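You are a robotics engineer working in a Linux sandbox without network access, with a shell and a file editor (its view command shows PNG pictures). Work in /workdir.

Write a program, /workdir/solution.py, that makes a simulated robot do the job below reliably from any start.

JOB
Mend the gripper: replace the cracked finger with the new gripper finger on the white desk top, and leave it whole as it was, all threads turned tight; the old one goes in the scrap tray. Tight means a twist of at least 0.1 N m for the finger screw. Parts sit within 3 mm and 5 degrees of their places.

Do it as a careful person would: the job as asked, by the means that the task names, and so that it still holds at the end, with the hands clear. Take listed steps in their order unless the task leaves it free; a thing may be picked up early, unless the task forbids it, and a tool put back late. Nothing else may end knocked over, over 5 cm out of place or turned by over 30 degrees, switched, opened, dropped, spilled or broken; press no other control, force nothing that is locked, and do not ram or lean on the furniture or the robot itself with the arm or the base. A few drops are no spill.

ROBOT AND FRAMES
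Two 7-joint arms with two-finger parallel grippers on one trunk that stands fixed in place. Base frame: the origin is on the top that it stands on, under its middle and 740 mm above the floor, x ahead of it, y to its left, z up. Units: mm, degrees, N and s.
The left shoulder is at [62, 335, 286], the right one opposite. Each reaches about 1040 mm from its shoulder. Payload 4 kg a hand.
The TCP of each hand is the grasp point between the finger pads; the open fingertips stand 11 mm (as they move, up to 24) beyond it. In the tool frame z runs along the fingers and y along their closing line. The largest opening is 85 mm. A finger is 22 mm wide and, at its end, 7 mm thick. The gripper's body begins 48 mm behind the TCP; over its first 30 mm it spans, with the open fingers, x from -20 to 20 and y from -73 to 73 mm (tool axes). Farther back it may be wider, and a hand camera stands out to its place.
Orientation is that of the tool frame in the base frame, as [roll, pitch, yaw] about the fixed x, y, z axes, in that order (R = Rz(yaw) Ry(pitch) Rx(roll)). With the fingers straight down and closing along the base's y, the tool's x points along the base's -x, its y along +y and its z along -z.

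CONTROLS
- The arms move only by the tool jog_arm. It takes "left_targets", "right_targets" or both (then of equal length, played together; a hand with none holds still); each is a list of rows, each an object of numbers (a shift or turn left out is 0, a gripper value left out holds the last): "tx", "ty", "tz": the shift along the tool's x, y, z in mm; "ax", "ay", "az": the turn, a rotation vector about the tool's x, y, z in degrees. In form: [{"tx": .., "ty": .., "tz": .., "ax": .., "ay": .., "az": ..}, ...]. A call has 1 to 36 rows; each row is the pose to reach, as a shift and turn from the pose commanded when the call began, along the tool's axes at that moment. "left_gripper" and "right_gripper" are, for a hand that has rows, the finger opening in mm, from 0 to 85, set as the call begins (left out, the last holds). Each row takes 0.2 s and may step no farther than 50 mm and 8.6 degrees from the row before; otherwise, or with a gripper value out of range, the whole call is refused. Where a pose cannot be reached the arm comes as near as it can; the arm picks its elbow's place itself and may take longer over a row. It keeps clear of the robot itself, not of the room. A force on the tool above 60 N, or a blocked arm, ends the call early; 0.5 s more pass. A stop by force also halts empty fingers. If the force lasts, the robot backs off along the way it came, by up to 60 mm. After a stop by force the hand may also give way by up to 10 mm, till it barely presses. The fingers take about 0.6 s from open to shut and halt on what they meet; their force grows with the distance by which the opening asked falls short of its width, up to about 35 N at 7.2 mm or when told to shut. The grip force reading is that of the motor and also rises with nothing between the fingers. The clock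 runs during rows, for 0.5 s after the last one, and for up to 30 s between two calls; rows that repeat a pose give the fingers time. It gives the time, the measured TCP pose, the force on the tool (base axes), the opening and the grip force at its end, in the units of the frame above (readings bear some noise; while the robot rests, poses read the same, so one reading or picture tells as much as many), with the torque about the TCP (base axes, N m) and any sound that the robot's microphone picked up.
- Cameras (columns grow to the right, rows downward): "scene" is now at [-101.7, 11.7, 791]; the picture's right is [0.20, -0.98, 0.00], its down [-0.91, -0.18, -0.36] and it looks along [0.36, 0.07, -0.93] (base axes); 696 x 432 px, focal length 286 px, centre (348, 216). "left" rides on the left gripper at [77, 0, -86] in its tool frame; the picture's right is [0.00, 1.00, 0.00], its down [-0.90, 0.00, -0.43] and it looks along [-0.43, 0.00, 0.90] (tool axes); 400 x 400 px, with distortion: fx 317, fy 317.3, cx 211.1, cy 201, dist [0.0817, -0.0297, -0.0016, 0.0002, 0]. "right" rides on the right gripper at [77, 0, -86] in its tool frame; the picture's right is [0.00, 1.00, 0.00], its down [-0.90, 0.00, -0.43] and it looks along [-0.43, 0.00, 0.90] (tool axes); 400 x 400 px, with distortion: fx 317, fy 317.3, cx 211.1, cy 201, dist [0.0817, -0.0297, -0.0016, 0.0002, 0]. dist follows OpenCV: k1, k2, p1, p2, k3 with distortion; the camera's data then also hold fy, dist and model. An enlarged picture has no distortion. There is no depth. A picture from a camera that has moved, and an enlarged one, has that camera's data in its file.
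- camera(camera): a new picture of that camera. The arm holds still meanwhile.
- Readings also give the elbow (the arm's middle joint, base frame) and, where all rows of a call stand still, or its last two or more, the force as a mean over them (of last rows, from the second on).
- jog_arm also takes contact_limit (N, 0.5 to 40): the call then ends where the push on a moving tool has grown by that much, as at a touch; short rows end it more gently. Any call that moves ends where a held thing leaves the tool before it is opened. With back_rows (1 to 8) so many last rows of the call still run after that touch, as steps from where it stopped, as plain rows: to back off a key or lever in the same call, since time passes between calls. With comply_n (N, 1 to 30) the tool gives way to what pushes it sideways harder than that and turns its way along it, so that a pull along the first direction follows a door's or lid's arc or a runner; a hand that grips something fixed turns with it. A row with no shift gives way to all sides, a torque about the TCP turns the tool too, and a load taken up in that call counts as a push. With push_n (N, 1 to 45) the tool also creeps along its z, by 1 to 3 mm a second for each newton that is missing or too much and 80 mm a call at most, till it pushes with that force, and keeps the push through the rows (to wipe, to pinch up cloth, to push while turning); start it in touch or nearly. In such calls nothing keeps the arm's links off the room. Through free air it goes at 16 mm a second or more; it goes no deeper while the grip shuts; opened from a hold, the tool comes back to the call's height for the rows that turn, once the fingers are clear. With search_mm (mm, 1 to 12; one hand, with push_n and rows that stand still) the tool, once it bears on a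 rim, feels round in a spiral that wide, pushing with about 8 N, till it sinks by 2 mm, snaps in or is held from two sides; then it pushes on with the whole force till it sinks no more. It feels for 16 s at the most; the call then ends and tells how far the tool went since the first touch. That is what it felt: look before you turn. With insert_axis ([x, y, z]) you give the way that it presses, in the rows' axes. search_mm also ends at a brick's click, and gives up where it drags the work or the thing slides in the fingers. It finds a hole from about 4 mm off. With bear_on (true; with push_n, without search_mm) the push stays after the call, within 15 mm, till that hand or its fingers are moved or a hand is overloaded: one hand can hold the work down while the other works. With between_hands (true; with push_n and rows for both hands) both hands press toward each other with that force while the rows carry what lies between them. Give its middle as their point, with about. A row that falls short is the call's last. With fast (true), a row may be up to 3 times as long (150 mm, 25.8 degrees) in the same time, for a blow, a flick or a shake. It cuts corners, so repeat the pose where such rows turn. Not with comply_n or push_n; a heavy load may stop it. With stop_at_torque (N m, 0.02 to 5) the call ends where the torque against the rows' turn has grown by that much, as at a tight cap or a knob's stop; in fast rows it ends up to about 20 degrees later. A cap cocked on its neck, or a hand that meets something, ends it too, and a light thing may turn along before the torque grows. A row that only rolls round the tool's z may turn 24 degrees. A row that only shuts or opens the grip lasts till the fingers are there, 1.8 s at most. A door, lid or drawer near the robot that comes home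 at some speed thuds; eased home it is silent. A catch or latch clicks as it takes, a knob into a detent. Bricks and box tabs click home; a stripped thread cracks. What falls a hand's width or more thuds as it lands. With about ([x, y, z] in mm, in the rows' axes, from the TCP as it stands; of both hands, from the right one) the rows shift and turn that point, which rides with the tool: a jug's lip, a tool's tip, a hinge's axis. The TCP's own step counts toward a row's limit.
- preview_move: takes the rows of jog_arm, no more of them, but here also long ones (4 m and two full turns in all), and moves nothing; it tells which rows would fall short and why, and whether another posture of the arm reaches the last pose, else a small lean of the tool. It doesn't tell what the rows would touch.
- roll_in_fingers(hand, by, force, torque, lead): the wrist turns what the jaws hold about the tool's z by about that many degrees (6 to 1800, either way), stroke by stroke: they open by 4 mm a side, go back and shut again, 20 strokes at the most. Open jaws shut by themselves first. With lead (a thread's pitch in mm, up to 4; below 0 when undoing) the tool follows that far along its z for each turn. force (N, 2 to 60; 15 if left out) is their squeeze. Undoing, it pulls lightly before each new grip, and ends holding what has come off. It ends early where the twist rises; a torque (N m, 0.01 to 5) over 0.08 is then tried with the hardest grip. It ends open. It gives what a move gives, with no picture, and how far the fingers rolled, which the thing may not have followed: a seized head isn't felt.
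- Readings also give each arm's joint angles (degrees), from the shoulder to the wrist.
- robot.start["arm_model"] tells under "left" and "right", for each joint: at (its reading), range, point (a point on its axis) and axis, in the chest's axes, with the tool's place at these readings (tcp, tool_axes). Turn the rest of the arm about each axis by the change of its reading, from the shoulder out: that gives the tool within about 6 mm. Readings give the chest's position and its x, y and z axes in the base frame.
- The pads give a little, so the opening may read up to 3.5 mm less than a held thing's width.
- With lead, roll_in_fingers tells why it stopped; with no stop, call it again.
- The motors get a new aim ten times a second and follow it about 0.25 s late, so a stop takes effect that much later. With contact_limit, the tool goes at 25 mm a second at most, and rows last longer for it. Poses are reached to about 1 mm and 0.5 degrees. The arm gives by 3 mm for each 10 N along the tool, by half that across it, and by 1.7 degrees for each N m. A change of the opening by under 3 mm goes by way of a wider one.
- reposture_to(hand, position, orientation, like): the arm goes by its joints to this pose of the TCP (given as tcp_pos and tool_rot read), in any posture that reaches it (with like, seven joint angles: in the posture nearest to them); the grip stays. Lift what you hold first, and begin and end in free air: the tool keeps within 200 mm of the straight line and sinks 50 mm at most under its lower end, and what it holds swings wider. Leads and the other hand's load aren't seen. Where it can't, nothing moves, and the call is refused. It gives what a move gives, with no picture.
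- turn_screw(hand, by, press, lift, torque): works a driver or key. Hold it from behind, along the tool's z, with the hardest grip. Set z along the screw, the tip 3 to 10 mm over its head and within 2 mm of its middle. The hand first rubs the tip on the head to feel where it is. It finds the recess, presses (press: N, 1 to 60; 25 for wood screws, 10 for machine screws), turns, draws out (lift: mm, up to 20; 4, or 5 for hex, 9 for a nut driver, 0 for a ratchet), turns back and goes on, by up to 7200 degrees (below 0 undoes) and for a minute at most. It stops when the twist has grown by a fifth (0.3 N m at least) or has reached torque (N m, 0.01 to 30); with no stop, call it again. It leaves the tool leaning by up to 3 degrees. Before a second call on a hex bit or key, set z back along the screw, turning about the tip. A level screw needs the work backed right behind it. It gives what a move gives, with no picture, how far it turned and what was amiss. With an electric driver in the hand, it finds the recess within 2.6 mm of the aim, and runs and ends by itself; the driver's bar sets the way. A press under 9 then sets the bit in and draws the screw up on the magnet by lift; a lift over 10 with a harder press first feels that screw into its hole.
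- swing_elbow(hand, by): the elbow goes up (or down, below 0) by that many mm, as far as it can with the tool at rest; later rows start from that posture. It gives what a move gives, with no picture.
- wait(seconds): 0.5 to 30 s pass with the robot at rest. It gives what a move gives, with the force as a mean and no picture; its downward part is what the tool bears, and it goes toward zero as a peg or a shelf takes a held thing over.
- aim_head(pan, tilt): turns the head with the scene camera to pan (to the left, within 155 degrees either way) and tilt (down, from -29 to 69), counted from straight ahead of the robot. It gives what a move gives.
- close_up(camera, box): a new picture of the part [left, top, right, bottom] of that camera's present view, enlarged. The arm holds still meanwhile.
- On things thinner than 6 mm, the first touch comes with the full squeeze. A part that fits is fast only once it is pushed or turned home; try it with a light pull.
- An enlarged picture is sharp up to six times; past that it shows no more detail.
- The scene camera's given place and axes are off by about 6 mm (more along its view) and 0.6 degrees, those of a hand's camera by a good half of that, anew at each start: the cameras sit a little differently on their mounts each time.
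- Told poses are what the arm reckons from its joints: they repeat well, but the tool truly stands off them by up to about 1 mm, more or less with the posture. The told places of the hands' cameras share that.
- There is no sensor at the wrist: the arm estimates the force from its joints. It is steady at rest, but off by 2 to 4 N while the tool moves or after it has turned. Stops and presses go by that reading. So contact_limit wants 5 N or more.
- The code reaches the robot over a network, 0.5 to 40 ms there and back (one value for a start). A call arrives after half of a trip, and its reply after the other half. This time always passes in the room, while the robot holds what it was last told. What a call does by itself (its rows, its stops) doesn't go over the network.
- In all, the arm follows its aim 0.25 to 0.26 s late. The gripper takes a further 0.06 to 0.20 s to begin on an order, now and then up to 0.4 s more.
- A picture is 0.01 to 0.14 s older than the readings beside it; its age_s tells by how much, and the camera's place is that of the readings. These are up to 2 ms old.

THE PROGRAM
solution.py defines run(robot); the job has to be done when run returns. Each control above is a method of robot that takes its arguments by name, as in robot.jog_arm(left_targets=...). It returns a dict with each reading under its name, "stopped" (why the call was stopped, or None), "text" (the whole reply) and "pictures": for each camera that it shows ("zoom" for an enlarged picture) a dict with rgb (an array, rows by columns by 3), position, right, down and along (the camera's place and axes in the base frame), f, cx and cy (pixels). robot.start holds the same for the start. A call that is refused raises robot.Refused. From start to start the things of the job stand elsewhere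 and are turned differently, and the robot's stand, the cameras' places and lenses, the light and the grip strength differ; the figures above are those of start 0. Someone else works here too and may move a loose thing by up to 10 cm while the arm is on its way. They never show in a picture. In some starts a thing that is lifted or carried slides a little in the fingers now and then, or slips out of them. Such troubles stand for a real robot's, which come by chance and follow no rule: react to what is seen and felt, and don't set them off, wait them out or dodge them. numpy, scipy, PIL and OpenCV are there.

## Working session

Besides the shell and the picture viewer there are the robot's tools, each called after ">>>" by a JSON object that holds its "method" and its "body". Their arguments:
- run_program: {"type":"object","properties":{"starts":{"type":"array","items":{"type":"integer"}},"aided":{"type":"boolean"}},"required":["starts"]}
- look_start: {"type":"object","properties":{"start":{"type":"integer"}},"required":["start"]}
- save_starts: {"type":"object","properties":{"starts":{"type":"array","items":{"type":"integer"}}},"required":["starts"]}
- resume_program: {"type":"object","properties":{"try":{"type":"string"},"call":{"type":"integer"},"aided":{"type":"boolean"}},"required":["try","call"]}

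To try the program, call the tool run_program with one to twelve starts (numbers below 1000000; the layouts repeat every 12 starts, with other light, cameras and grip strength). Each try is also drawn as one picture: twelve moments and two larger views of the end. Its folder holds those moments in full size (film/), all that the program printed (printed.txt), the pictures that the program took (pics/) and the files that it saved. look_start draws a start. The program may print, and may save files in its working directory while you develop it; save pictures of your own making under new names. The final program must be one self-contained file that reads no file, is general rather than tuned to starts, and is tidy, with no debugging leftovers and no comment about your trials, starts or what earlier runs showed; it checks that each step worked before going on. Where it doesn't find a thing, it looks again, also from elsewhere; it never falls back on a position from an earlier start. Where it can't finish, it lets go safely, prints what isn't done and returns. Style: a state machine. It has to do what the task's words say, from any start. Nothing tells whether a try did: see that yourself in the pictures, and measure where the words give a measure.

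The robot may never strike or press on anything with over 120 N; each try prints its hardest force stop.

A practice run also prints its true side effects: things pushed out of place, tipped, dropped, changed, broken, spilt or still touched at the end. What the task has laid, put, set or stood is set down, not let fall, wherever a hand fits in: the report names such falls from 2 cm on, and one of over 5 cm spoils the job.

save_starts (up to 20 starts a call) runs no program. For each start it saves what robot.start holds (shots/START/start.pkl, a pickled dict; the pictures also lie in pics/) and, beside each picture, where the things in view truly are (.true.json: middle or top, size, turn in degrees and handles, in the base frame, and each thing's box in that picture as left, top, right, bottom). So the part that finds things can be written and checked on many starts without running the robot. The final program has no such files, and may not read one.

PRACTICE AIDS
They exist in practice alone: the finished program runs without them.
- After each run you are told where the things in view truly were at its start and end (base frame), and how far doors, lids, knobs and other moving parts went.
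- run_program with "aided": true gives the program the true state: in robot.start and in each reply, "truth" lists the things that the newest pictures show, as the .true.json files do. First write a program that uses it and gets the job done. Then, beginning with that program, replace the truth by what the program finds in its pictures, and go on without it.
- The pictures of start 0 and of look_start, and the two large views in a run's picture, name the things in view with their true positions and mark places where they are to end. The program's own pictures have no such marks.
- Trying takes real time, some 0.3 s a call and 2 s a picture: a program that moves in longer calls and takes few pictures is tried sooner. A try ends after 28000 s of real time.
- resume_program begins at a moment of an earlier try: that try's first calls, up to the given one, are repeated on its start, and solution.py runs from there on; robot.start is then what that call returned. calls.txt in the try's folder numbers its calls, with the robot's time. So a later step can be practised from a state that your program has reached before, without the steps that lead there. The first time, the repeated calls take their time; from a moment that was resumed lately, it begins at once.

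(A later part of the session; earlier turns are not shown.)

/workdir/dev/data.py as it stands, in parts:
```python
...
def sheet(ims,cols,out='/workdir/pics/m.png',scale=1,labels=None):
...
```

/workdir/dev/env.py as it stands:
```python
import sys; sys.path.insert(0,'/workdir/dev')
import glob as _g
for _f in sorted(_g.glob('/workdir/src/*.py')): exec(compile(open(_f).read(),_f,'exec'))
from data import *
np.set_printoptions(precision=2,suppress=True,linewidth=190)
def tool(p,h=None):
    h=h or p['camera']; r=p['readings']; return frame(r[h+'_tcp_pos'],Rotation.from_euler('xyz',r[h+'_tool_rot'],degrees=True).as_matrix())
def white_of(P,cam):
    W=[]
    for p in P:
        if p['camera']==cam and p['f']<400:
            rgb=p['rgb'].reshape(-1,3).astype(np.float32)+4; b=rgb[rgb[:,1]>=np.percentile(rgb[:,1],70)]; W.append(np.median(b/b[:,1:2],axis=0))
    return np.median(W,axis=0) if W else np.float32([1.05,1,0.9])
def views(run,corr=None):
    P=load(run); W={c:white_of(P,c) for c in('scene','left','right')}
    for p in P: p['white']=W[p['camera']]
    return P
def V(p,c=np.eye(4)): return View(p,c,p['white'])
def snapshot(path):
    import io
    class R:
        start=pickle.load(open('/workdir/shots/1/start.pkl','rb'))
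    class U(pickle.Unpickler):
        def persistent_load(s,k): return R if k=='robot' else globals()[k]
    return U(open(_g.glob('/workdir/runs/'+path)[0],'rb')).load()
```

>>> {"method": "run_program", "body": {"starts": [49,51,52,56], "aided": true}}

```text
start 49: the program ran to its end; ended at 571 s after 297 calls; force stops 0; side effects: gr driver is still touched; picture: runs/043_start49/film.png
truly, at the start (base frame, mm): gripper finger middle [44.0, 112.0, 35.0], turned -66.0 degrees; gripper finger middle [190.0, 29.0, 109.0], turned 90.0 degrees; cracked finger middle [190.0, -69.0, 109.0], turned -90.0 degrees; scrap tray top [213.0, 232.0, 4.0], turned -92.0 degrees; leaflet middle [464.0, -40.0, 133.0], turned -83.0 degrees; tape measure middle [760.0, 440.0, 33.0], turned 115.0 degrees; scrap tray middle [213.0, 232.0, 14.0], turned -92.0 degrees; cross screwdriver middle [209.0, -229.0, 15.0], turned -33.0 degrees
truly, at the end (base frame, mm): gripper finger middle [190.0, -69.0, 109.0], turned -90.0 degrees; gripper finger middle [190.0, 29.0, 109.0], turned 90.0 degrees; cracked finger middle [213.0, 231.0, 39.0], turned -180.0 degrees; scrap tray top [213.0, 232.0, 4.0], turned -92.0 degrees; cross screwdriver middle [384.0, 478.0, 325.0], turned -90.0 degrees; scrap tray middle [213.0, 232.0, 14.0], turned -92.0 degrees
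t 558 cpu 16
recover: the right hand fell short of its aim
== lay_driver call 281 t 559 cpu 16
lay_driver: no arm can reach to the screwdriver's place
== recover call 281 t 559 cpu 16
recover: the right hand fell short of its aim
== lay_driver call 282 t 560 cpu 16
lay_driver: no arm can reach to the screwdriver's place
== recover call 282 t 560 cpu 16
recover: the right hand fell short of its aim
== lay_driver call 283 t 561 cpu 16
lay_driver: no arm can reach to the screwdriver's place
== recover call 283 t 561 cpu 16
recover: the right hand fell short of its aim
== give_up call 284 t 562 cpu 16
== lay_driver call 284 t 562 cpu 16
lay_driver: no arm can reach to the screwdriver's place
== recover call 284 t 562 cpu 16
recover: the right hand fell short of its aim
== give_up call 285 t 563 cpu 16
== lay_driver call 285 t 563 cpu 16
lay_driver: no arm can reach to the screwdriver's place
== recover call 285 t 563 cpu 16
recover: the left hand fell short of its aim
== give_up call 286 t 564 cpu 16
== lay_driver call 286 t 564 cpu 16
lay_driver: no arm can reach to the screwdriver's place
== recover call 286 t 564 cpu 16
recover: the right hand fell short of its aim
== give_up call 287 t 565 cpu 17
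   REFUSED reposture_to reposture_to was refused: it found no way there; nothing moved
give_up: no clear way for the left arm
== recover call 287 t 565 cpu 17
recover: the right hand fell short of its aim
== give_up call 288 t 566 cpu 17
   REFUSED reposture_to reposture_to was refused: it found no way there; nothing moved
give_up: no clear way for the left arm
== recover call 288 t 566 cpu 17
recover: the right hand fell short of its aim
== give_up call 289 t 568 cpu 17
   REFUSED reposture_to reposture_to was refused: it found no way there; nothing moved
give_up: no clear way for the left arm
== recover call 289 t 568 cpu 17
recover: the right hand fell short of its aim
== give_up call 290 t 569 cpu 17
   REFUSED reposture_to reposture_to was refused: it found no way there; nothing moved
give_up: no clear way for the left arm
== recover call 290 t 569 cpu 17
recover: the left hand fell short of its aim
== give_up call 291 t 570 cpu 17
   REFUSED reposture_to reposture_to was refused: it found no way there; nothing moved
give_up: no clear way for the left arm
== recover call 291 t 570 cpu 18
recover: the left hand fell short of its aim
Not done: put both screws in the new finger; tighten both screws; check the work; put the screwdriver back.
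end call 292 t 570.6

start 51: the program ran to its end; ended at 990 s after 486 calls; force stops 0; side effects: none; picture: runs/043_start51/film.png
truly, at the start (base frame, mm): gripper finger middle [309.0, -158.0, 35.0], turned -145.0 degrees; gripper finger middle [190.0, -171.0, 109.0], turned 90.0 degrees; cracked finger middle [190.0, -269.0, 109.0], turned -90.0 degrees; scrap tray top [211.0, 25.0, 4.0], turned 62.0 degrees; leaflet middle [512.0, -175.0, 133.0], turned -81.0 degrees; safety goggles middle [530.0, -660.0, 37.0], turned -105.0 degrees; scrap tray middle [211.0, 25.0, 14.0], turned 62.0 degrees
truly, at the end (base frame, mm): gripper finger middle [190.0, -269.0, 109.0], turned -90.0 degrees; gripper finger middle [190.0, -171.0, 109.0], turned 90.0 degrees; finger screw middle [190.0, -151.0, 77.0], turned -90.0 degrees; finger screw middle [190.0, -267.0, 77.0], turned -153.0 degrees; finger screw middle [190.0, -289.0, 77.0], turned 114.0 degrees; cracked finger middle [211.0, 27.0, 39.0], turned 1.0 degrees; scrap tray top [211.0, 25.0, 4.0], turned 62.0 degrees
== rise call 0 t 0 cpu 0
== survey call 4 t 18 cpu 0
== calibrate call 14 t 19 cpu 3
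CAL right None [0. 0. 0. 0. 0. 0.]
CAL left [ 190.  -268.2   74. ] yaw -90.4 tilt 0 [-1.43  4.63 -9.09 -0.29  0.04  0.06]
== pick_driver call 27 t 45 cpu 3
== pass_driver call 37 t 65 cpu 5
== undo_screws call 47 t 92 cpu 5
TIP [  4.23  -0.61 155.05] azimuth 9.603629466643582
AIM 0 [0.36 0.36 0.  ]
AIM 1 [0.3  0.17 0.  ]
== take_old_finger call 197 t 431 cpu 7
== pass_driver_back call 197 t 431 cpu 8
== lay_driver call 209 t 460 cpu 8
== take_old_finger call 217 t 479 cpu 8
== scrap_old_finger call 228 t 495 cpu 10
short 0.29999999999999716
== take_new_finger call 236 t 508 cpu 11
== fit_new_finger call 245 t 524 cpu 12
short -0.30000000000001137
== align_new_finger call 252 t 535 cpu 13
holes [[ 0.17 -0.03  0.  ]
 [ 0.06  0.07  0.  ]] [0.64 0.57]
== take_screw call 254 t 536 cpu 13
heads [[ 2.05 -1.36  8.  ]
 [ 1.47 -0.53  8.  ]] [0.48 0.42]
== set_screw call 266 t 551 cpu 14
try 0 0 -0.29999999999999716
in -0.9999999999999993
== take_screw call 275 t 562 cpu 14
heads [[ 3.71  1.59  8.  ]
 [ 2.16 -0.08  8.  ]] [0.13 0.38]
== set_screw call 286 t 577 cpu 15
try 0 0 0.2751638053988188
in -0.9248361946011838
== pick_driver call 295 t 589 cpu 15
== pass_driver call 305 t 604 cpu 17
== tighten_screws call 315 t 631 cpu 17
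TIP [  3.08  -1.52 154.97] azimuth 9.603629466643582
AIM 1 [0.21 0.17 0.  ]
AIM 0 [0.2  0.46 0.  ]
AIM 1 [0.29 0.52 0.  ]
== pass_driver_back call 460 t 942 cpu 18
== lay_driver call 472 t 969 cpu 19
== inspect call 480 t 988 cpu 19
== leave call 486 t 990 cpu 20
The gripper is mended.
end call 486 t 989.9

start 52: the program ran to its end; ended at 591 s after 261 calls; force stops 0; side effects: none; picture: runs/043_start52/film.png
truly, at the start (base frame, mm): gripper finger middle [113.0, 12.0, 35.0], turned -32.0 degrees; gripper finger middle [190.0, -71.0, 109.0], turned 90.0 degrees; cracked finger middle [190.0, -169.0, 109.0], turned -90.0 degrees; scrap tray top [238.0, 148.0, 4.0], turned -106.0 degrees; leaflet middle [470.0, -38.0, 133.0], turned -80.0 degrees; safety goggles middle [530.0, -560.0, 37.0], turned -105.0 degrees; cross screwdriver middle [261.0, -330.0, 15.0], turned -7.0 degrees; scrap tray middle [238.0, 148.0, 14.0], turned -106.0 degrees
truly, at the end (base frame, mm): gripper finger middle [332.0, -38.0, 32.0], turned -60.0 degrees; gripper finger middle [190.0, -71.0, 109.0], turned 90.0 degrees; cracked finger middle [230.0, 154.0, 49.0], turned -25.0 degrees; scrap tray top [238.0, 148.0, 4.0], turned -106.0 degrees
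== rise call 0 t 0 cpu 0
== survey call 4 t 18 cpu 0
== calibrate call 12 t 19 cpu 4
CAL right [ 189.7 -168.7   74. ] yaw -90.4 tilt 0 [-1.28  1.17  1.84 -0.    0.08  0.14]
CAL left [ 190.7 -168.9   74. ] yaw -90.1 tilt 0 [-3.49 -0.21 -8.15 -0.04 -0.    0.16]
== pick_driver call 37 t 80 cpu 7
== pass_driver call 48 t 104 cpu 9
== undo_screws call 57 t 126 cpu 9
TIP [ -0.43  -0.05 156.  ] azimuth -10.366473193632132
AIM 0 [-0.01  0.07  0.  ]
AIM 1 [-0.34 -1.39  0.  ]
== take_old_finger call 209 t 466 cpu 11
== scrap_old_finger call 220 t 481 cpu 12
short 23.011112605663982
== take_new_finger call 228 t 491 cpu 12
== stop_over call 237 t 522 cpu 30
stop_over: no clear way for the left arm
== recover call 237 t 522 cpu 30
== stop_over call 238 t 524 cpu 30
stop_over: no clear way for the left arm
== recover call 238 t 524 cpu 30
== stop_over call 239 t 525 cpu 30
stop_over: no clear way for the left arm
== recover call 239 t 525 cpu 30
== stop_over call 239 t 525 cpu 30
stop_over: no clear way for the left arm
== recover call 239 t 525 cpu 30
== stop_over call 239 t 525 cpu 30
stop_over: no clear way for the left arm
== recover call 239 t 525 cpu 30
== stop_over call 239 t 525 cpu 30
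stop_over: no clear way for the left arm
== recover call 239 t 525 cpu 31
== stop_over call 239 t 525 cpu 31
stop_over: no clear way for the left arm
== recover call 239 t 525 cpu 31
== stop_over call 239 t 525 cpu 31
stop_over: no clear way for the left arm
== recover call 239 t 525 cpu 31
== give_up call 239 t 525 cpu 31
== pass_driver_back call 244 t 546 cpu 31
== lay_driver call 253 t 572 cpu 32
== give_up call 260 t 587 cpu 32
Not done: fit the new finger; align the new finger; put both screws in the new finger; tighten both screws; check the work.
end call 261 t 591.3

start 56: the program ran to its end; ended at 934 s after 475 calls; force stops 0; side effects: none; picture: runs/043_start56/film.png
truly, at the start (base frame, mm): gripper finger middle [530.0, -202.0, 35.0], turned 33.0 degrees; gripper finger middle [410.0, 71.0, 109.0], turned -90.0 degrees; finger screw middle [410.0, 73.0, 77.0], turned 90.0 degrees; finger screw middle [410.0, 51.0, 77.0], turned 90.0 degrees; finger screw middle [410.0, 167.0, 77.0], turned 90.0 degrees; finger screw middle [410.0, 189.0, 77.0], turned 90.0 degrees; cracked finger middle [410.0, 169.0, 109.0], turned 90.0 degrees; scrap tray top [370.0, -132.0, 4.0], turned 91.0 degrees; scrap tray middle [370.0, -132.0, 14.0], turned 91.0 degrees; cross screwdriver middle [408.0, 358.0, 15.0], turned -173.0 degrees; leaflet middle [189.0, 39.0, 133.0], turned 87.0 degrees; screw holder middle [564.0, 54.0, 7.0], turned 64.0 degrees
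truly, at the end (base frame, mm): gripper finger middle [410.0, 169.0, 109.0], turned 90.0 degrees; gripper finger middle [410.0, 71.0, 109.0], turned -90.0 degrees; finger screw middle [410.0, 73.0, 77.0], turned 90.0 degrees; finger screw middle [410.0, 51.0, 77.0], turned 90.0 degrees; finger screw middle [410.0, 167.0, 77.0], turned -34.0 degrees; finger screw middle [410.0, 189.0, 77.0], turned -3.0 degrees; cracked finger middle [369.0, -129.0, 39.0], turned 0.0 degrees; scrap tray top [370.0, -132.0, 4.0], turned 91.0 degrees; safety goggles middle [70.0, 560.0, 37.0], turned 75.0 degrees
== rise call 0 t 0 cpu 0
== survey call 4 t 19 cpu 0
== calibrate call 12 t 20 cpu 1
CAL left [409.7 169.2  74. ] yaw 89.7 tilt 0 [ 1.31 -4.05  0.55  0.19 -0.02 -0.09]
CAL right [410.7 170.4  74. ] yaw 90.1 tilt 0 [-3.2   2.79  1.46 -0.36 -0.34 -0.03]
== pick_driver call 37 t 76 cpu 4
== pass_driver call 48 t 93 cpu 7
== undo_screws call 58 t 122 cpu 8
TIP [ -0.4    0.15 155.6 ] azimuth 49.73991077438042
AIM 0 [-0.04  0.01  0.  ]
AIM 1 [ 0.33 -0.16  0.  ]
== take_old_finger call 210 t 458 cpu 9
== scrap_old_finger call 221 t 477 cpu 11
short -0.09999999999999432
== take_new_finger call 229 t 490 cpu 12
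== fit_new_finger call 238 t 500 cpu 13
short 2.6999999999999877
== align_new_finger call 244 t 508 cpu 13
holes [[-0.17 -1.12  0.  ]
 [-0.49 -0.99  0.  ]] [0.59 0.53]
holes [[ 1.54  0.03  0.  ]
 [ 1.58 -0.11  0.  ]] [0.62 0.58]
holes [[ 0.05 -0.49  0.  ]
 [ 0.08 -0.47  0.  ]] [0.62 0.57]
== take_screw call 268 t 528 cpu 14
heads [[ 1.81 -1.18  8.  ]
 [ 1.4  -0.78  8.  ]] [0.54 0.36]
== set_screw call 280 t 542 cpu 15
try 0 0 -0.20000000000000173
in -0.7999999999999976
== take_screw call 289 t 554 cpu 16
heads [[ 5.17 -1.92  8.  ]
 [ 2.12 -1.13  8.  ]] [0.14 0.36]
== set_screw call 301 t 569 cpu 16
try 0 0 -0.22211283628800607
in -0.5221128362880165
== tighten_screws call 310 t 580 cpu 17
TIP [  0.07  -0.12 155.4 ] azimuth 49.73991077438042
AIM 1 [ 0.26 -0.12  0.  ]
AIM 0 [0.53 0.   0.  ]
AIM 1 [ 0.18 -0.11 -0.  ]
== pass_driver_back call 450 t 886 cpu 18
== lay_driver call 459 t 905 cpu 18
== inspect call 467 t 927 cpu 19
== leave call 475 t 934 cpu 20
The gripper is mended.
end call 475 t 933.7
```

```bash
cd /workdir; sed -n '/== take_screw/,$p' runs/043_start49/log.txt | head -60 | cut -c1-260; echo; sed -n '/== take_old_finger/,/== recover/p' runs/043_start52/log.txt | cut -c1-200
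```

```text
== take_screw call 255 t 526 cpu 14
  256 repos t 528.6 l [289.3, 455.0, 470.0] [179.9, -0.2, 28.4] F [0.3, -0.6, -2.0] op 0.0 18.0 q [-24, -6, 4, 82, 0, 104, 0] like [-30, -6, 0, 82, 0, 104, 0] STOP stopped (left hand): the held thing left the tool; the commanded pose is now the measured one ['
take_screw: the screwdriver has slipped out of the fingers
== recover call 256 t 529 cpu 14
  257 jog_a t 529.7 l [289.4, 454.9, 470.0] [179.9, -0.2, 28.4] F [0.5, -0.8, -2.3] op 20.0 0.0 q [-24, -6, 4, 82, 0, 104, 0]   
  258 jog_a t 531.4 r [190.8, -79.3, 266.4] [-179.9, -0.1, 10.0] F [0.3, 0.9, -0.9] op 38.0 0.1 q [64, -1, 2, 115, 0, 65, -52]   
== find_lost call 258 t 531 cpu 15
  259 repos t 532.5 l [284.9, 460.0, 430.0] [179.9, 0.0, 29.7] F [0.2, -1.2, -0.8] op 20.0 0.1 q [-30, -7, 1, 91, 0, 97, 1] like [-30, -7, 0, 90, 0, 97, 0]  
  260 repos t 535.9 r [377.8, -291.1, 430.4] [179.9, -0.1, 7.2] F [0.3, 0.3, -2.2] op 38.0 0.0 q [34, 0, 28, 84, 0, 96, 1] like [7, 1, 0, 83, 0, 96, 0]  
  261 close_up scene t None
  262 close_up scene t None
  263 close_up scene t None
  264 close_up scene t None
  265 close_up scene t None
CAND screwdriver [(1.0, '[389.5 595.   17.7] yaw -89.6 tilt 3'), (0.7, '[382.3 495.   18.1] yaw 83.0 tilt 3')]
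== pick_driver call 265 t 536 cpu 15
  266 repos t 541.5 r [356.5, 412.1, 227.4] [163.5, -32.9, 98.5] F [0.8, 1.2, 0.8] op 38.0 0.1 q [67, 48, -1, 58, -1, 37, 26] like [68, 48, 0, 59, -2, 37, 28]  
  267 repos t 542.8 r [356.0, 411.8, 147.2] [163.5, -33.0, 98.5] F [1.6, 1.0, 0.8] op 38.0 0.1 q [67, 53, -2, 64, 0, 26, 26] like [68, 53, 0, 65, -3, 26, 28]  
  268 jog_a t 543.7 r [356.0, 411.6, 147.4] [163.5, -33.0, 98.5] F [1.0, 1.3, 1.1] op 46.0 0.1 q [67, 53, -2, 64, 0, 26, 26]   
  269 close_up right t None
CAND screwdriver [(1.0, '[389.7 595.8  17.7] yaw -90.1 tilt 3'), (0.7, '[386.4 496.9  18.1] yaw 87.1 tilt 3')]
  270 jog_a t 544.6 r [370.6, 454.6, 87.9] [163.5, -33.0, 98.5] F [0.2, 0.7, 0.3] op 46.0 0.1 q [67, 64, -2, 52, 0, 28, 26]   
  271 close_up right t None
CAND screwdriver [(1.0, '[389.6 595.9  17.7] yaw -89.9 tilt 3'), (0.7, '[385.9 498.   18.1] yaw 86.5 tilt 3')]
  272 jog_a t 545.4 r [379.4, 478.2, 58.3] [163.4, -33.2, 98.6] F [0.8, 0.2, 2.6] op 46.0 0.1 q [67, 70, -2, 43, 0, 30, 26]   
  273 jog_a t 548.3 r [386.7, 496.7, 29.9] [163.5, -33.1, 98.6] F [-0.6, -2.3, 4.4] op 46.0 0.1 q [68, 76, -2, 33, 0, 34, 26]   
PRESS short 2.39
  274 jog_a t 549.9 r [384.9, 497.6, 29.5] [163.3, -33.3, 98.9] F [-2.6, -1.3, 5.0] op 28.1 25.1 q [68, 76, -2, 34, 0, 33, 27]   
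  275 jog_a t 551.4 r [386.3, 495.8, 116.7] [163.4, -33.1, 98.8] F [0.1, 0.2, -0.4] op 28.1 24.6 q [68, 70, -2, 32, 0, 42, 26]   
== lay_driver call 275 t 551 cpu 16
lay_driver: no arm can reach to the screwdriver's place
== recover call 275 t 551 cpu 16
  276 jog_a t 552.5 r [385.8, 496.3, 165.4] [163.4, -33.0, 98.8] F [-1.1, -0.5, 0.0] op 28.1 24.9 q [68, 68, -2, 27, 0, 48, 26]   
== lay_driver call 276 t 552 cpu 16
lay_driver: no arm can reach to the screwdriver's place
== recover call 276 t 552 cpu 16
  277 jog_a t 553.6 r [386.0, 496.3, 216.7] [163.4, -33.1, 98.8] F [0.0, 0.6, 0.2] op 27.6 24.7 q [68, 68, -2, 18, 0, 58, 26]   
== lay_driver call 277 t 554 cpu 16
lay_driver: no arm can reach to the screwdriver's place
== recover call 277 t 554 cpu 16
  278 jog_a t 555.2 r [385.1, 495.2, 257.7] [163.1, -33.2, 99.0] F [0.0, -0.6, -1.4] op 27.6 24.9 q [68, 72, 2, 2, -3, 70, 26]   ['right hand out of reach, approached as far as the arm can: row 3 (row 3: joint 4 at its end (1 is at the shoulder); short by 9.0 
recover: the right hand fell short of its aim
== lay_driver call 278 t 555 cpu 16
lay_driver: no arm can reach to the screwdriver's place
== recover call 278 t 555 cpu 16
  279 jog_a t 556.5 l [285.1, 459.8, 509.9] [179.9, -0.1, 29.8] F [0.4, 0.1, -4.5] op 20.0 0.0 q [-29, -5, 1, 73, 0, 111, 0]   
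  280 jog_a t 557.7 r [384.6, 493.9, 267.0] [162.8, -33.4, 99.0] F [-0.2, 1.1, -1.1] op 27.6 25.7 q [68, 71, 4, 2, -5, 70, 26]   ['right hand out of reach, approached as far as the arm can: row 1 (row 1: joint 4 at its end (1 is at the shoulder); short by 8.0 
recover: the right hand fell short of its aim
== lay_driver call 280 t 558 cpu 16
lay_driver: no arm can reach to the screwdriver's place
== recover call 280 t 558 cpu 16
  281 jog_a t 558.8 r [384.2, 492.7, 276.2] [162.6, -33.7, 99.1] F [-0.3, -0.3, -0.6] op 27.6 24.1 q [68, 70, 5, 2, -6, 70, 26]   ['right hand out of reach, approached as far as the arm can: row 1 (row 1: joint 4 at its end (1 is at the shoulder); short by 8.0
recover: the right hand fell short of its aim
== lay_driver call 281 t 559 cpu 16
lay_driver: no arm can reach to the screwdriver's place
== recover call 281 t 559 cpu 16
  282 jog_a t 560.0 r [382.6, 490.9, 284.9] [162.4, -33.8, 99.1] F [0.6, 0.2, -0.7] op 27.6 24.8 q [68, 70, 6, 2, -7, 71, 26]   ['right hand out of reach, approached as far as the arm can: row 1 (row 1: joint 4 at its end (1 is at the shoulder); short by 8.0 m
recover: the right hand fell short of its aim
== lay_driver call 282 t 560 cpu 16
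lay_driver: no arm can reach to the screwdriver's place

== take_old_finger call 209 t 466 cpu 11
  210 repos t 470.1 r [284.7, -460.8, 469.8] [179.8, -0.2, -29.8] F [0.6, 0.1, -3.1] op 28.8 39.5 q [-28, -6, 2, 82, 0, 104, 0] like [-30, -6, 0, 82, 0, 104, 0]  
  211 repos t 473.5 l [190.2, -181.6, 273.9] [-180.0, 15.0, -89.9] F [-0.1, -0.6, -2.6] op 46.0 0.0 q [77, 44, -2, 49, 4, 102, 12] like [78, 44, 0, 49, 3, 102, 13]  
  212 jog_a t 474.4 l [190.3, -181.6, 274.0] [-180.0, 14.9, -89.9] F [-0.3, -0.6, -2.4] op 37.9 0.1 q [77, 44, -2, 49, 4, 102, 12]   
  213 close_up left t None
CAND old finger [(0.99, '[ 190.3 -168.4   74. ] yaw -90.6 tilt 0')]
  214 jog_a t 475.6 l [190.5, -165.0, 216.4] [-180.0, 14.9, -90.4] F [-0.4, -1.1, -2.6] op 37.9 0.0 q [76, 43, -2, 62, 5, 90, 12]   
  215 close_up left t None
CAND old finger [(0.99, '[ 190.7 -168.2   74. ] yaw -90.0 tilt 0')]
  216 jog_a t 476.3 l [190.4, -155.0, 176.2] [180.0, 14.9, -89.9] F [0.1, 0.2, -2.1] op 37.9 0.2 q [76, 43, -2, 69, 5, 83, 11]   
  217 jog_a t 477.2 l [190.3, -146.3, 147.8] [180.0, 15.0, -89.9] F [0.6, -1.0, -2.3] op 37.9 0.0 q [75, 44, -3, 73, 5, 78, 11]   
  218 jog_a t 478.4 l [190.4, -146.7, 149.0] [180.0, 15.0, -89.9] F [0.1, 1.5, -0.2] op 22.1 39.8 q [75, 44, -3, 73, 5, 78, 11]   
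  219 jog_a t 479.9 l [190.1, -147.1, 162.2] [180.0, 15.0, -89.9] F [-0.7, -0.2, 0.5] op 22.1 40.1 q [75, 43, -3, 72, 5, 80, 11]   
PRESS short 0.29
  220 jog_a t 481.2 l [190.2, -147.1, 228.6] [180.0, 14.9, -89.9] F [-1.6, 0.2, -1.4] op 22.1 39.9 q [76, 40, -1, 66, 4, 89, 12]   
== scrap_old_finger call 220 t 481 cpu 12
  221 repos t 484.4 l [168.7, 64.8, 278.4] [180.0, 14.9, -30.1] F [-0.7, 0.7, 1.7] op 22.1 39.9 q [60, 9, 0, 104, -7, 80, -27] like [60, 9, 0, 104, -7, 80, -28]  
  222 close_up left t None
CAND tray [(0.9, '[220.6 155.9   0. ] yaw 65.0 tilt 0')]
  223 jog_a t 485.7 l [201.9, 166.8, 218.7] [180.0, 14.8, -30.2] F [-0.6, 1.8, 1.7] op 22.1 39.7 q [49, 5, 6, 121, -4, 68, -11]   
  224 jog_a t 487.4 l [203.2, 166.4, 101.9] [179.6, 15.4, -30.4] F [-1.1, 2.9, 29.8] op 22.1 39.5 q [46, 21, 4, 132, -7, 43, -6]   
  225 jog_a t 488.5 l [203.5, 166.0, 101.5] [179.6, 15.2, -30.4] F [0.7, 0.7, 0.0] op 22.1 40.1 q [46, 21, 4, 132, -7, 43, -6]  STOP stopped in row 3 (left hand): the force on the tool changed by as m
PRESS short 25.01
  226 jog_a t 489.2 l [201.8, 166.7, 101.5] [-180.0, 14.8, -29.8] F [1.6, 0.2, 2.7] op 22.1 39.7 q [47, 20, 4, 132, -7, 42, -7]   
  227 jog_a t 490.1 l [201.8, 166.9, 100.4] [-180.0, 14.8, -29.8] F [0.3, -0.9, -0.8] op 37.6 0.1 q [47, 21, 4, 132, -7, 42, -7]   
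  228 jog_a t 490.8 l [214.0, 159.5, 136.8] [-179.6, 14.8, -29.7] F [-1.6, 0.3, 0.1] op 37.6 0.0 q [47, 16, 5, 127, -5, 51, -9]   
short 23.011112605663982
== take_new_finger call 228 t 491 cpu 12
  229 repos t 515.8 l [179.4, -26.2, 161.7] [-180.0, -45.0, 150.0] F [1.3, -0.4, -1.8] op 37.6 0.1 q [41, 51, -29, 79, -3, 91, 143] like [41, 50, -29, 80, -4, 91, 144]  
  230 jog_a t 516.5 l [179.4, -26.1, 161.6] [179.9, -45.0, 150.0] F [1.2, -0.4, -1.9] op 37.6 0.1 q [41, 51, -29, 79, -3, 91, 143]   
  231 close_up left t None
CAND new finger [(0.97, '[112.5  12.2   0. ] yaw -32.6 tilt 0')]
  232 jog_a t 518.2 l [142.0, -6.4, 119.8] [179.8, -45.2, 147.6] F [0.6, 1.3, -1.2] op 37.6 0.1 q [42, 52, -30, 88, -2, 82, 143]   
  233 close_up left t None
CAND new finger [(0.98, '[113.1  11.4   0. ] yaw -32.4 tilt 0')]
  234 jog_a t 519.2 l [117.1, 9.2, 89.8] [179.8, -45.2, 147.7] F [2.1, 0.4, -0.1] op 37.6 0.0 q [43, 54, -30, 94, -2, 74, 143]   
  235 jog_a t 520.1 l [100.8, 19.2, 70.7] [179.8, -45.2, 147.7] F [2.8, 0.8, 0.7] op 37.6 0.0 q [44, 54, -29, 98, -2, 69, 144]   
  236 jog_a t 521.0 l [100.8, 19.3, 70.7] [179.8, -45.2, 147.7] F [3.1, 0.8, 1.3] op 22.1 39.9 q [44, 54, -30, 98, -2, 69, 144]   
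  237 jog_a t 522.4 l [101.2, 19.0, 151.0] [179.9, -45.2, 147.7] F [1.8, 0.9, -0.3] op 22.1 39.6 q [42, 46, -32, 96, -5, 79, 142]   
== stop_over call 237 t 522 cpu 30
stop_over: no clear way for the left arm
== recover call 237 t 522 cpu 30
```

View /workdir/runs/043_start49/film.png

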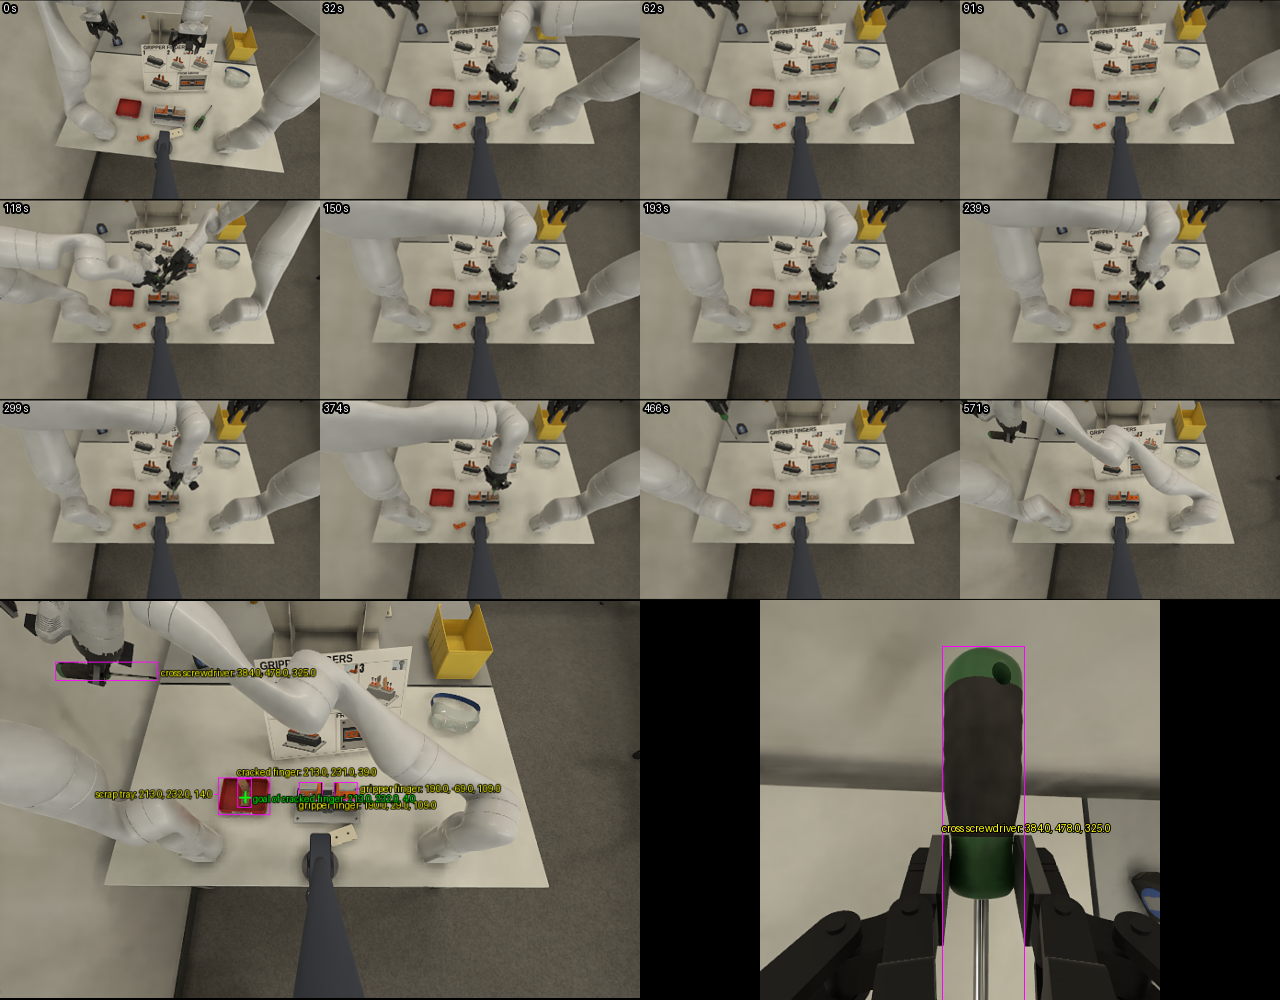

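```bash
cd /workdir; for r in 043_start49:l 043_start52:r 043_start56:l 043_start51:l; do echo $r; h=${r#*:}; sed -n '/== pass_driver /,$p' runs/${r%:*}/log.txt | awk -v h=$h '$5==h' | sed 's/.*t \([0-9.]*\) [lr] .* op \([0-9.]*\) \([0-9.]*\) .*/\1:\2(\3)/' | awk 'NR<8 || NR%9==0' | tr '\n' ' '; echo; done; sed -n '/== take_old_finger/,/== recover/p' runs/043_start49/log.txt | awk '$5=="l" || $1=="=="' | cut -c1-400; cat runs/043_start49/printed.txt | head -30
```

```text
043_start49:l
108.5:56.4(0.0) 110.5:56.4(0.1) 113.2:56.4(0.0) 113.9:56.4(0.0) 117.8:56.4(0.0) 120.9:56.4(0.2) 122.0:33.6(24.5) 132.6:33.6(24.3) 143.2:33.6(24.5) 163.8:33.1(24.2) 185.4:32.4(24.8) 207.1:32.4(25.0) 228.5:31.5(24.9) 249.9:31.5(24.8) 271.3:31.5(25.1) 292.8:31.5(24.7) 309.5:31.3(24.5) 330.9:31.3(24.5) 352.3:31.3(24.6) 373.7:31.3(24.4) 395.2:31.3(24.3) 416.9:31.3(25.0) 438.3:31.3(25.0) 459.8:31.3(24.9) 556.5:20.0(0.0) 
043_start52:r
110.8:55.9(0.1) 114.2:55.9(0.2) 115.0:55.9(0.1) 118.9:55.9(0.1) 122.2:55.9(0.1) 123.3:28.8(39.4) 136.3:28.8(39.9) 140.5:28.8(40.2) 151.0:28.8(39.9) 172.7:28.8(39.9) 194.2:28.8(40.3) 215.6:28.8(39.9) 237.1:28.8(39.8) 258.5:28.8(39.5) 279.9:28.8(39.6) 301.6:28.8(40.2) 318.3:28.8(40.2) 339.8:28.8(39.7) 361.2:28.8(39.2) 382.7:28.8(40.0) 404.1:28.8(40.1) 425.6:28.8(39.8) 447.0:28.8(39.4) 465.8:28.8(40.1) 
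043_start56:l
106.1:56.4(0.0) 110.3:56.4(0.0) 111.0:56.4(0.1) 114.9:56.4(0.1) 118.4:56.4(0.0) 120.0:29.1(30.5) 129.5:29.1(31.4) 132.2:29.1(30.7) 143.3:28.8(30.6) 164.9:28.8(30.9) 186.3:28.8(31.3) 207.8:28.8(30.7) 229.3:28.8(31.2) 250.8:28.8(30.3) 272.2:28.8(30.7) 293.6:28.8(30.9) 310.4:28.8(30.7) 331.9:28.8(30.8) 353.3:28.8(31.4) 374.7:28.8(31.1) 396.1:28.8(30.9) 417.6:28.8(30.3) 439.0:28.8(30.6) 457.8:28.8(30.4) 595.7:28.8(30.9) 613.9:28.8(31.0) 638.0:28.8(31.1) 659.4:28.8(30.7) 676.1:28.8(30.8) 698.3:28.8(30.7) 720.1:28.8(30.5) 742.3:28.8(30.6) 765.0:28.8(30.8) 787.2:28.8(31.4) 804.9:28.8(30.9) 823.5:28.8(31.2) 845.3:28.8(30.7) 868.8:28.8(30.4) 885.7:28.8(30.9) 
043_start51:l
77.4:56.4(0.1) 80.8:56.4(0.1) 81.5:56.4(0.1) 85.4:56.4(0.1) 88.3:56.4(0.1) 89.4:32.8(26.0) 105.8:32.8(26.1) 109.5:32.8(26.1) 121.3:32.8(26.1) 143.1:32.8(26.4) 164.7:32.8(26.3) 186.5:32.8(26.1) 208.3:32.8(26.0) 230.0:32.8(25.4) 251.6:32.8(25.6) 270.7:32.8(25.8) 290.1:32.8(25.8) 311.6:32.8(25.6) 333.1:32.8(26.2) 354.6:32.4(25.3) 376.2:32.4(26.1) 397.8:32.4(25.8) 419.3:32.4(25.0) 444.2:32.4(25.7) 490.5:38.4(0.1) 507.4:38.0(0.1) 527.0:22.0(25.9) 541.7:38.0(0.1) 553.3:10.8(25.2) 566.2:22.4(0.1) 579.7:10.4(25.7) 593.9:22.4(0.1) 648.6:33.2(25.7) 660.1:33.2(25.1) 681.7:32.8(25.5) 703.2:32.8(25.9) 722.3:32.8(25.8) 741.8:32.8(25.7) 763.3:32.8(25.3) 784.9:32.8(25.9) 806.4:32.8(25.9) 828.0:32.8(25.9) 849.5:32.8(25.8) 864.8:32.8(25.8) 883.1:32.8(25.4) 905.0:32.8(25.9) 926.6:32.8(25.7) 941.8:32.4(25.8) 
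== take_old_finger call 214 t 460 cpu 10
  215 repos t 466.0 l [377.8, 290.8, 469.9] [180.0, 0.0, -7.1] F [0.1, -1.4, -3.7] op 31.3 24.8 q [17, 2, 10, 75, 0, 103, 1] like [7, 2, 0, 75, 0, 104, 0]  
== scrap_old_finger call 225 t 478 cpu 12
  226 repos t 481.4 l [285.1, 459.6, 470.1] [-179.9, -0.3, 30.1] F [-0.6, -1.5, -2.5] op 31.3 24.8 q [-25, -7, 4, 83, 1, 104, -1] like [-30, -6, 0, 82, 0, 104, 0]  
== take_new_finger call 234 t 496 cpu 13
  235 repos t 497.8 l [299.9, 329.7, 470.1] [179.8, 0.0, -0.1] F [-1.0, 1.7, -2.7] op 31.3 25.0 q [-1, -9, 0, 84, 0, 104, 0] like [0, -9, 0, 84, 0, 104, 0]  
== fit_new_finger call 245 t 511 cpu 14
  246 repos t 512.5 l [378.3, 290.7, 470.1] [180.0, 0.2, -6.8] F [-0.1, 0.0, -3.1] op 31.3 25.0 q [3, 2, -4, 74, 0, 104, 0] like [7, 2, 0, 75, 0, 104, 0]  
== align_new_finger call 253 t 521 cpu 14
== take_screw call 255 t 526 cpu 14
  256 repos t 528.6 l [289.3, 455.0, 470.0] [179.9, -0.2, 28.4] F [0.3, -0.6, -2.0] op 0.0 18.0 q [-24, -6, 4, 82, 0, 104, 0] like [-30, -6, 0, 82, 0, 104, 0] STOP stopped (left hand): the held thing left the tool; the commanded pose is now the measured one ['heard: thud', 'stopped (left hand): the held thing left the tool; the commanded pose is now the measured one']
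== recover call 256 t 529 cpu 14
== rise call 0 t 0 cpu 0
== survey call 5 t 20 cpu 0
== calibrate call 13 t 21 cpu 3
CAL right [190.5 -70.3  74. ] yaw -90.2 tilt 0 [-4.2   0.23 -3.95  0.12 -0.08  0.18]
CAL left [190.5 -69.8  74. ] yaw -90.3 tilt 0 [-2.48 -1.21 -3.16  0.03  0.19  0.22]
== pick_driver call 40 t 82 cpu 6
== pass_driver call 50 t 103 cpu 8
== undo_screws call 61 t 124 cpu 8
TIP [ -0.16  -1.57 156.39] azimuth -90.34952802548837
AIM 0 [0.2  0.07 0.  ]
AIM 1 [ 0.38 -0.25  0.  ]
== take_old_finger call 214 t 460 cpu 10
== scrap_old_finger call 225 t 478 cpu 12
short 0.09999999999999432
== take_new_finger call 234 t 496 cpu 13
== fit_new_finger call 245 t 511 cpu 14
short 0.4000000000000057
== align_new_finger call 253 t 521 cpu 14
holes [[ 0.16 -0.06  0.  ]
 [ 0.04  0.03  0.  ]] [0.63 0.58]
== take_screw call 255 t 526 cpu 14
take_screw: the screwdriver has slipped out of the fingers
== recover call 256 t 529 cpu 14
== find_lost call 258 t 531 cpu 15
== pick_driver call 265 t 536 cpu 15
== lay_driver call 275 t 551 cpu 16
lay_driver: no arm can reach to the screwdriver's place
== recover call 275 t 551 cpu 16
== lay_driver call 276 t 552 cpu 16
lay_driver: no arm can reach to the screwdriver's place
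```

```bash
cd /workdir; cat > /tmp/a.py <<'E'
exec(open('/workdir/dev/env.py').read())
ims=[];L=[]
for r in ('043_start52','043_start49','043_start51','043_start56'):
    for p in views(r):
        if p['tag']=='scrap_old_finger': ims.append(p['rgb']); L.append(r)
for r in ('043_start52','043_start49','043_start51','043_start56'):
    ims.append([p['rgb'] for p in views(r) if p['tag']=='take_new_finger'][-1]); L.append(r)
sheet(ims,4,labels=L)
E
python3 /tmp/a.py; grep "CAND tray\|CAND new" runs/043*/log.txt | cut -c1-170
```

```text
runs/043_start49/log.txt:CAND tray [(0.97, '[215.  230.5   0. ] yaw 87.6 tilt 0')]
runs/043_start49/log.txt:CAND new finger [(0.97, '[ 44.4 112.5   0. ] yaw -65.9 tilt 0'), (0.77, '[ 455.2 -206.4    0. ] yaw -84.5 tilt 0'), (0.76, '[ 444.2 -113.7    0. 
runs/043_start49/log.txt:CAND tray [(0.99, '[212.3 230.2   0. ] yaw 88.3 tilt 0')]
runs/043_start49/log.txt:CAND new finger [(0.96, '[ 43.5 113.9   0. ] yaw -66.2 tilt 0'), (0.95, '[ 44.6 111.3   0. ] yaw -66.3 tilt 0')]
runs/043_start49/log.txt:CAND new finger [(0.97, '[ 44.7 111.7   0. ] yaw -66.1 tilt 0'), (0.8, '[58.9 79.7  0. ] yaw 113.9 tilt 0')]
runs/043_start51/log.txt:CAND tray [(0.99, '[210.   20.6   0. ] yaw 61.8 tilt 0')]
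runs/043_start51/log.txt:CAND new finger [(0.96, '[ 309.  -161.8    0. ] yaw -143.3 tilt 0'), (0.75, '[ 517.5 -356.7    0. ] yaw -75.9 tilt 0'), (0.75, '[ 502.3 -264.5   
runs/043_start51/log.txt:CAND tray [(0.99, '[210.2  26.    0. ] yaw 61.8 tilt 0')]
runs/043_start51/log.txt:CAND new finger [(0.97, '[ 309.5 -156.4    0. ] yaw -145.7 tilt 0'), (0.82, '[ 500.9 -250.1    0. ] yaw -81.7 tilt 0'), (0.8, '[ 499.9 -240.9    
runs/043_start51/log.txt:CAND new finger [(0.98, '[ 309.1 -156.7    0. ] yaw -145.4 tilt 0')]
runs/043_start52/log.txt:CAND tray [(0.98, '[242.  149.4   0. ] yaw 73.6 tilt 0')]
runs/043_start52/log.txt:CAND new finger [(0.86, '[113.1  12.9   0. ] yaw -30.3 tilt 0'), (0.78, '[ 477.8 -206.3    0. ] yaw -81.3 tilt 0'), (0.77, '[ 460.8 -113.     0. 
runs/043_start52/log.txt:CAND tray [(0.9, '[220.6 155.9   0. ] yaw 65.0 tilt 0')]
runs/043_start52/log.txt:CAND new finger [(0.97, '[112.5  12.2   0. ] yaw -32.6 tilt 0')]
runs/043_start52/log.txt:CAND new finger [(0.98, '[113.1  11.4   0. ] yaw -32.4 tilt 0')]
runs/043_start56/log.txt:CAND tray [(0.99, '[ 385.5 -137.4    0. ] yaw 90.6 tilt 0')]
runs/043_start56/log.txt:CAND new finger [(0.97, '[ 546.5 -211.8    0. ] yaw 35.0 tilt 0')]
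runs/043_start56/log.txt:CAND tray [(0.99, '[ 370.8 -129.8    0. ] yaw 91.5 tilt 0')]
runs/043_start56/log.txt:CAND new finger [(0.98, '[ 531.  -201.7    0. ] yaw 33.2 tilt 0')]
runs/043_start56/log.txt:CAND new finger [(0.98, '[ 531.4 -201.2    0. ] yaw 33.2 tilt 0')]
```

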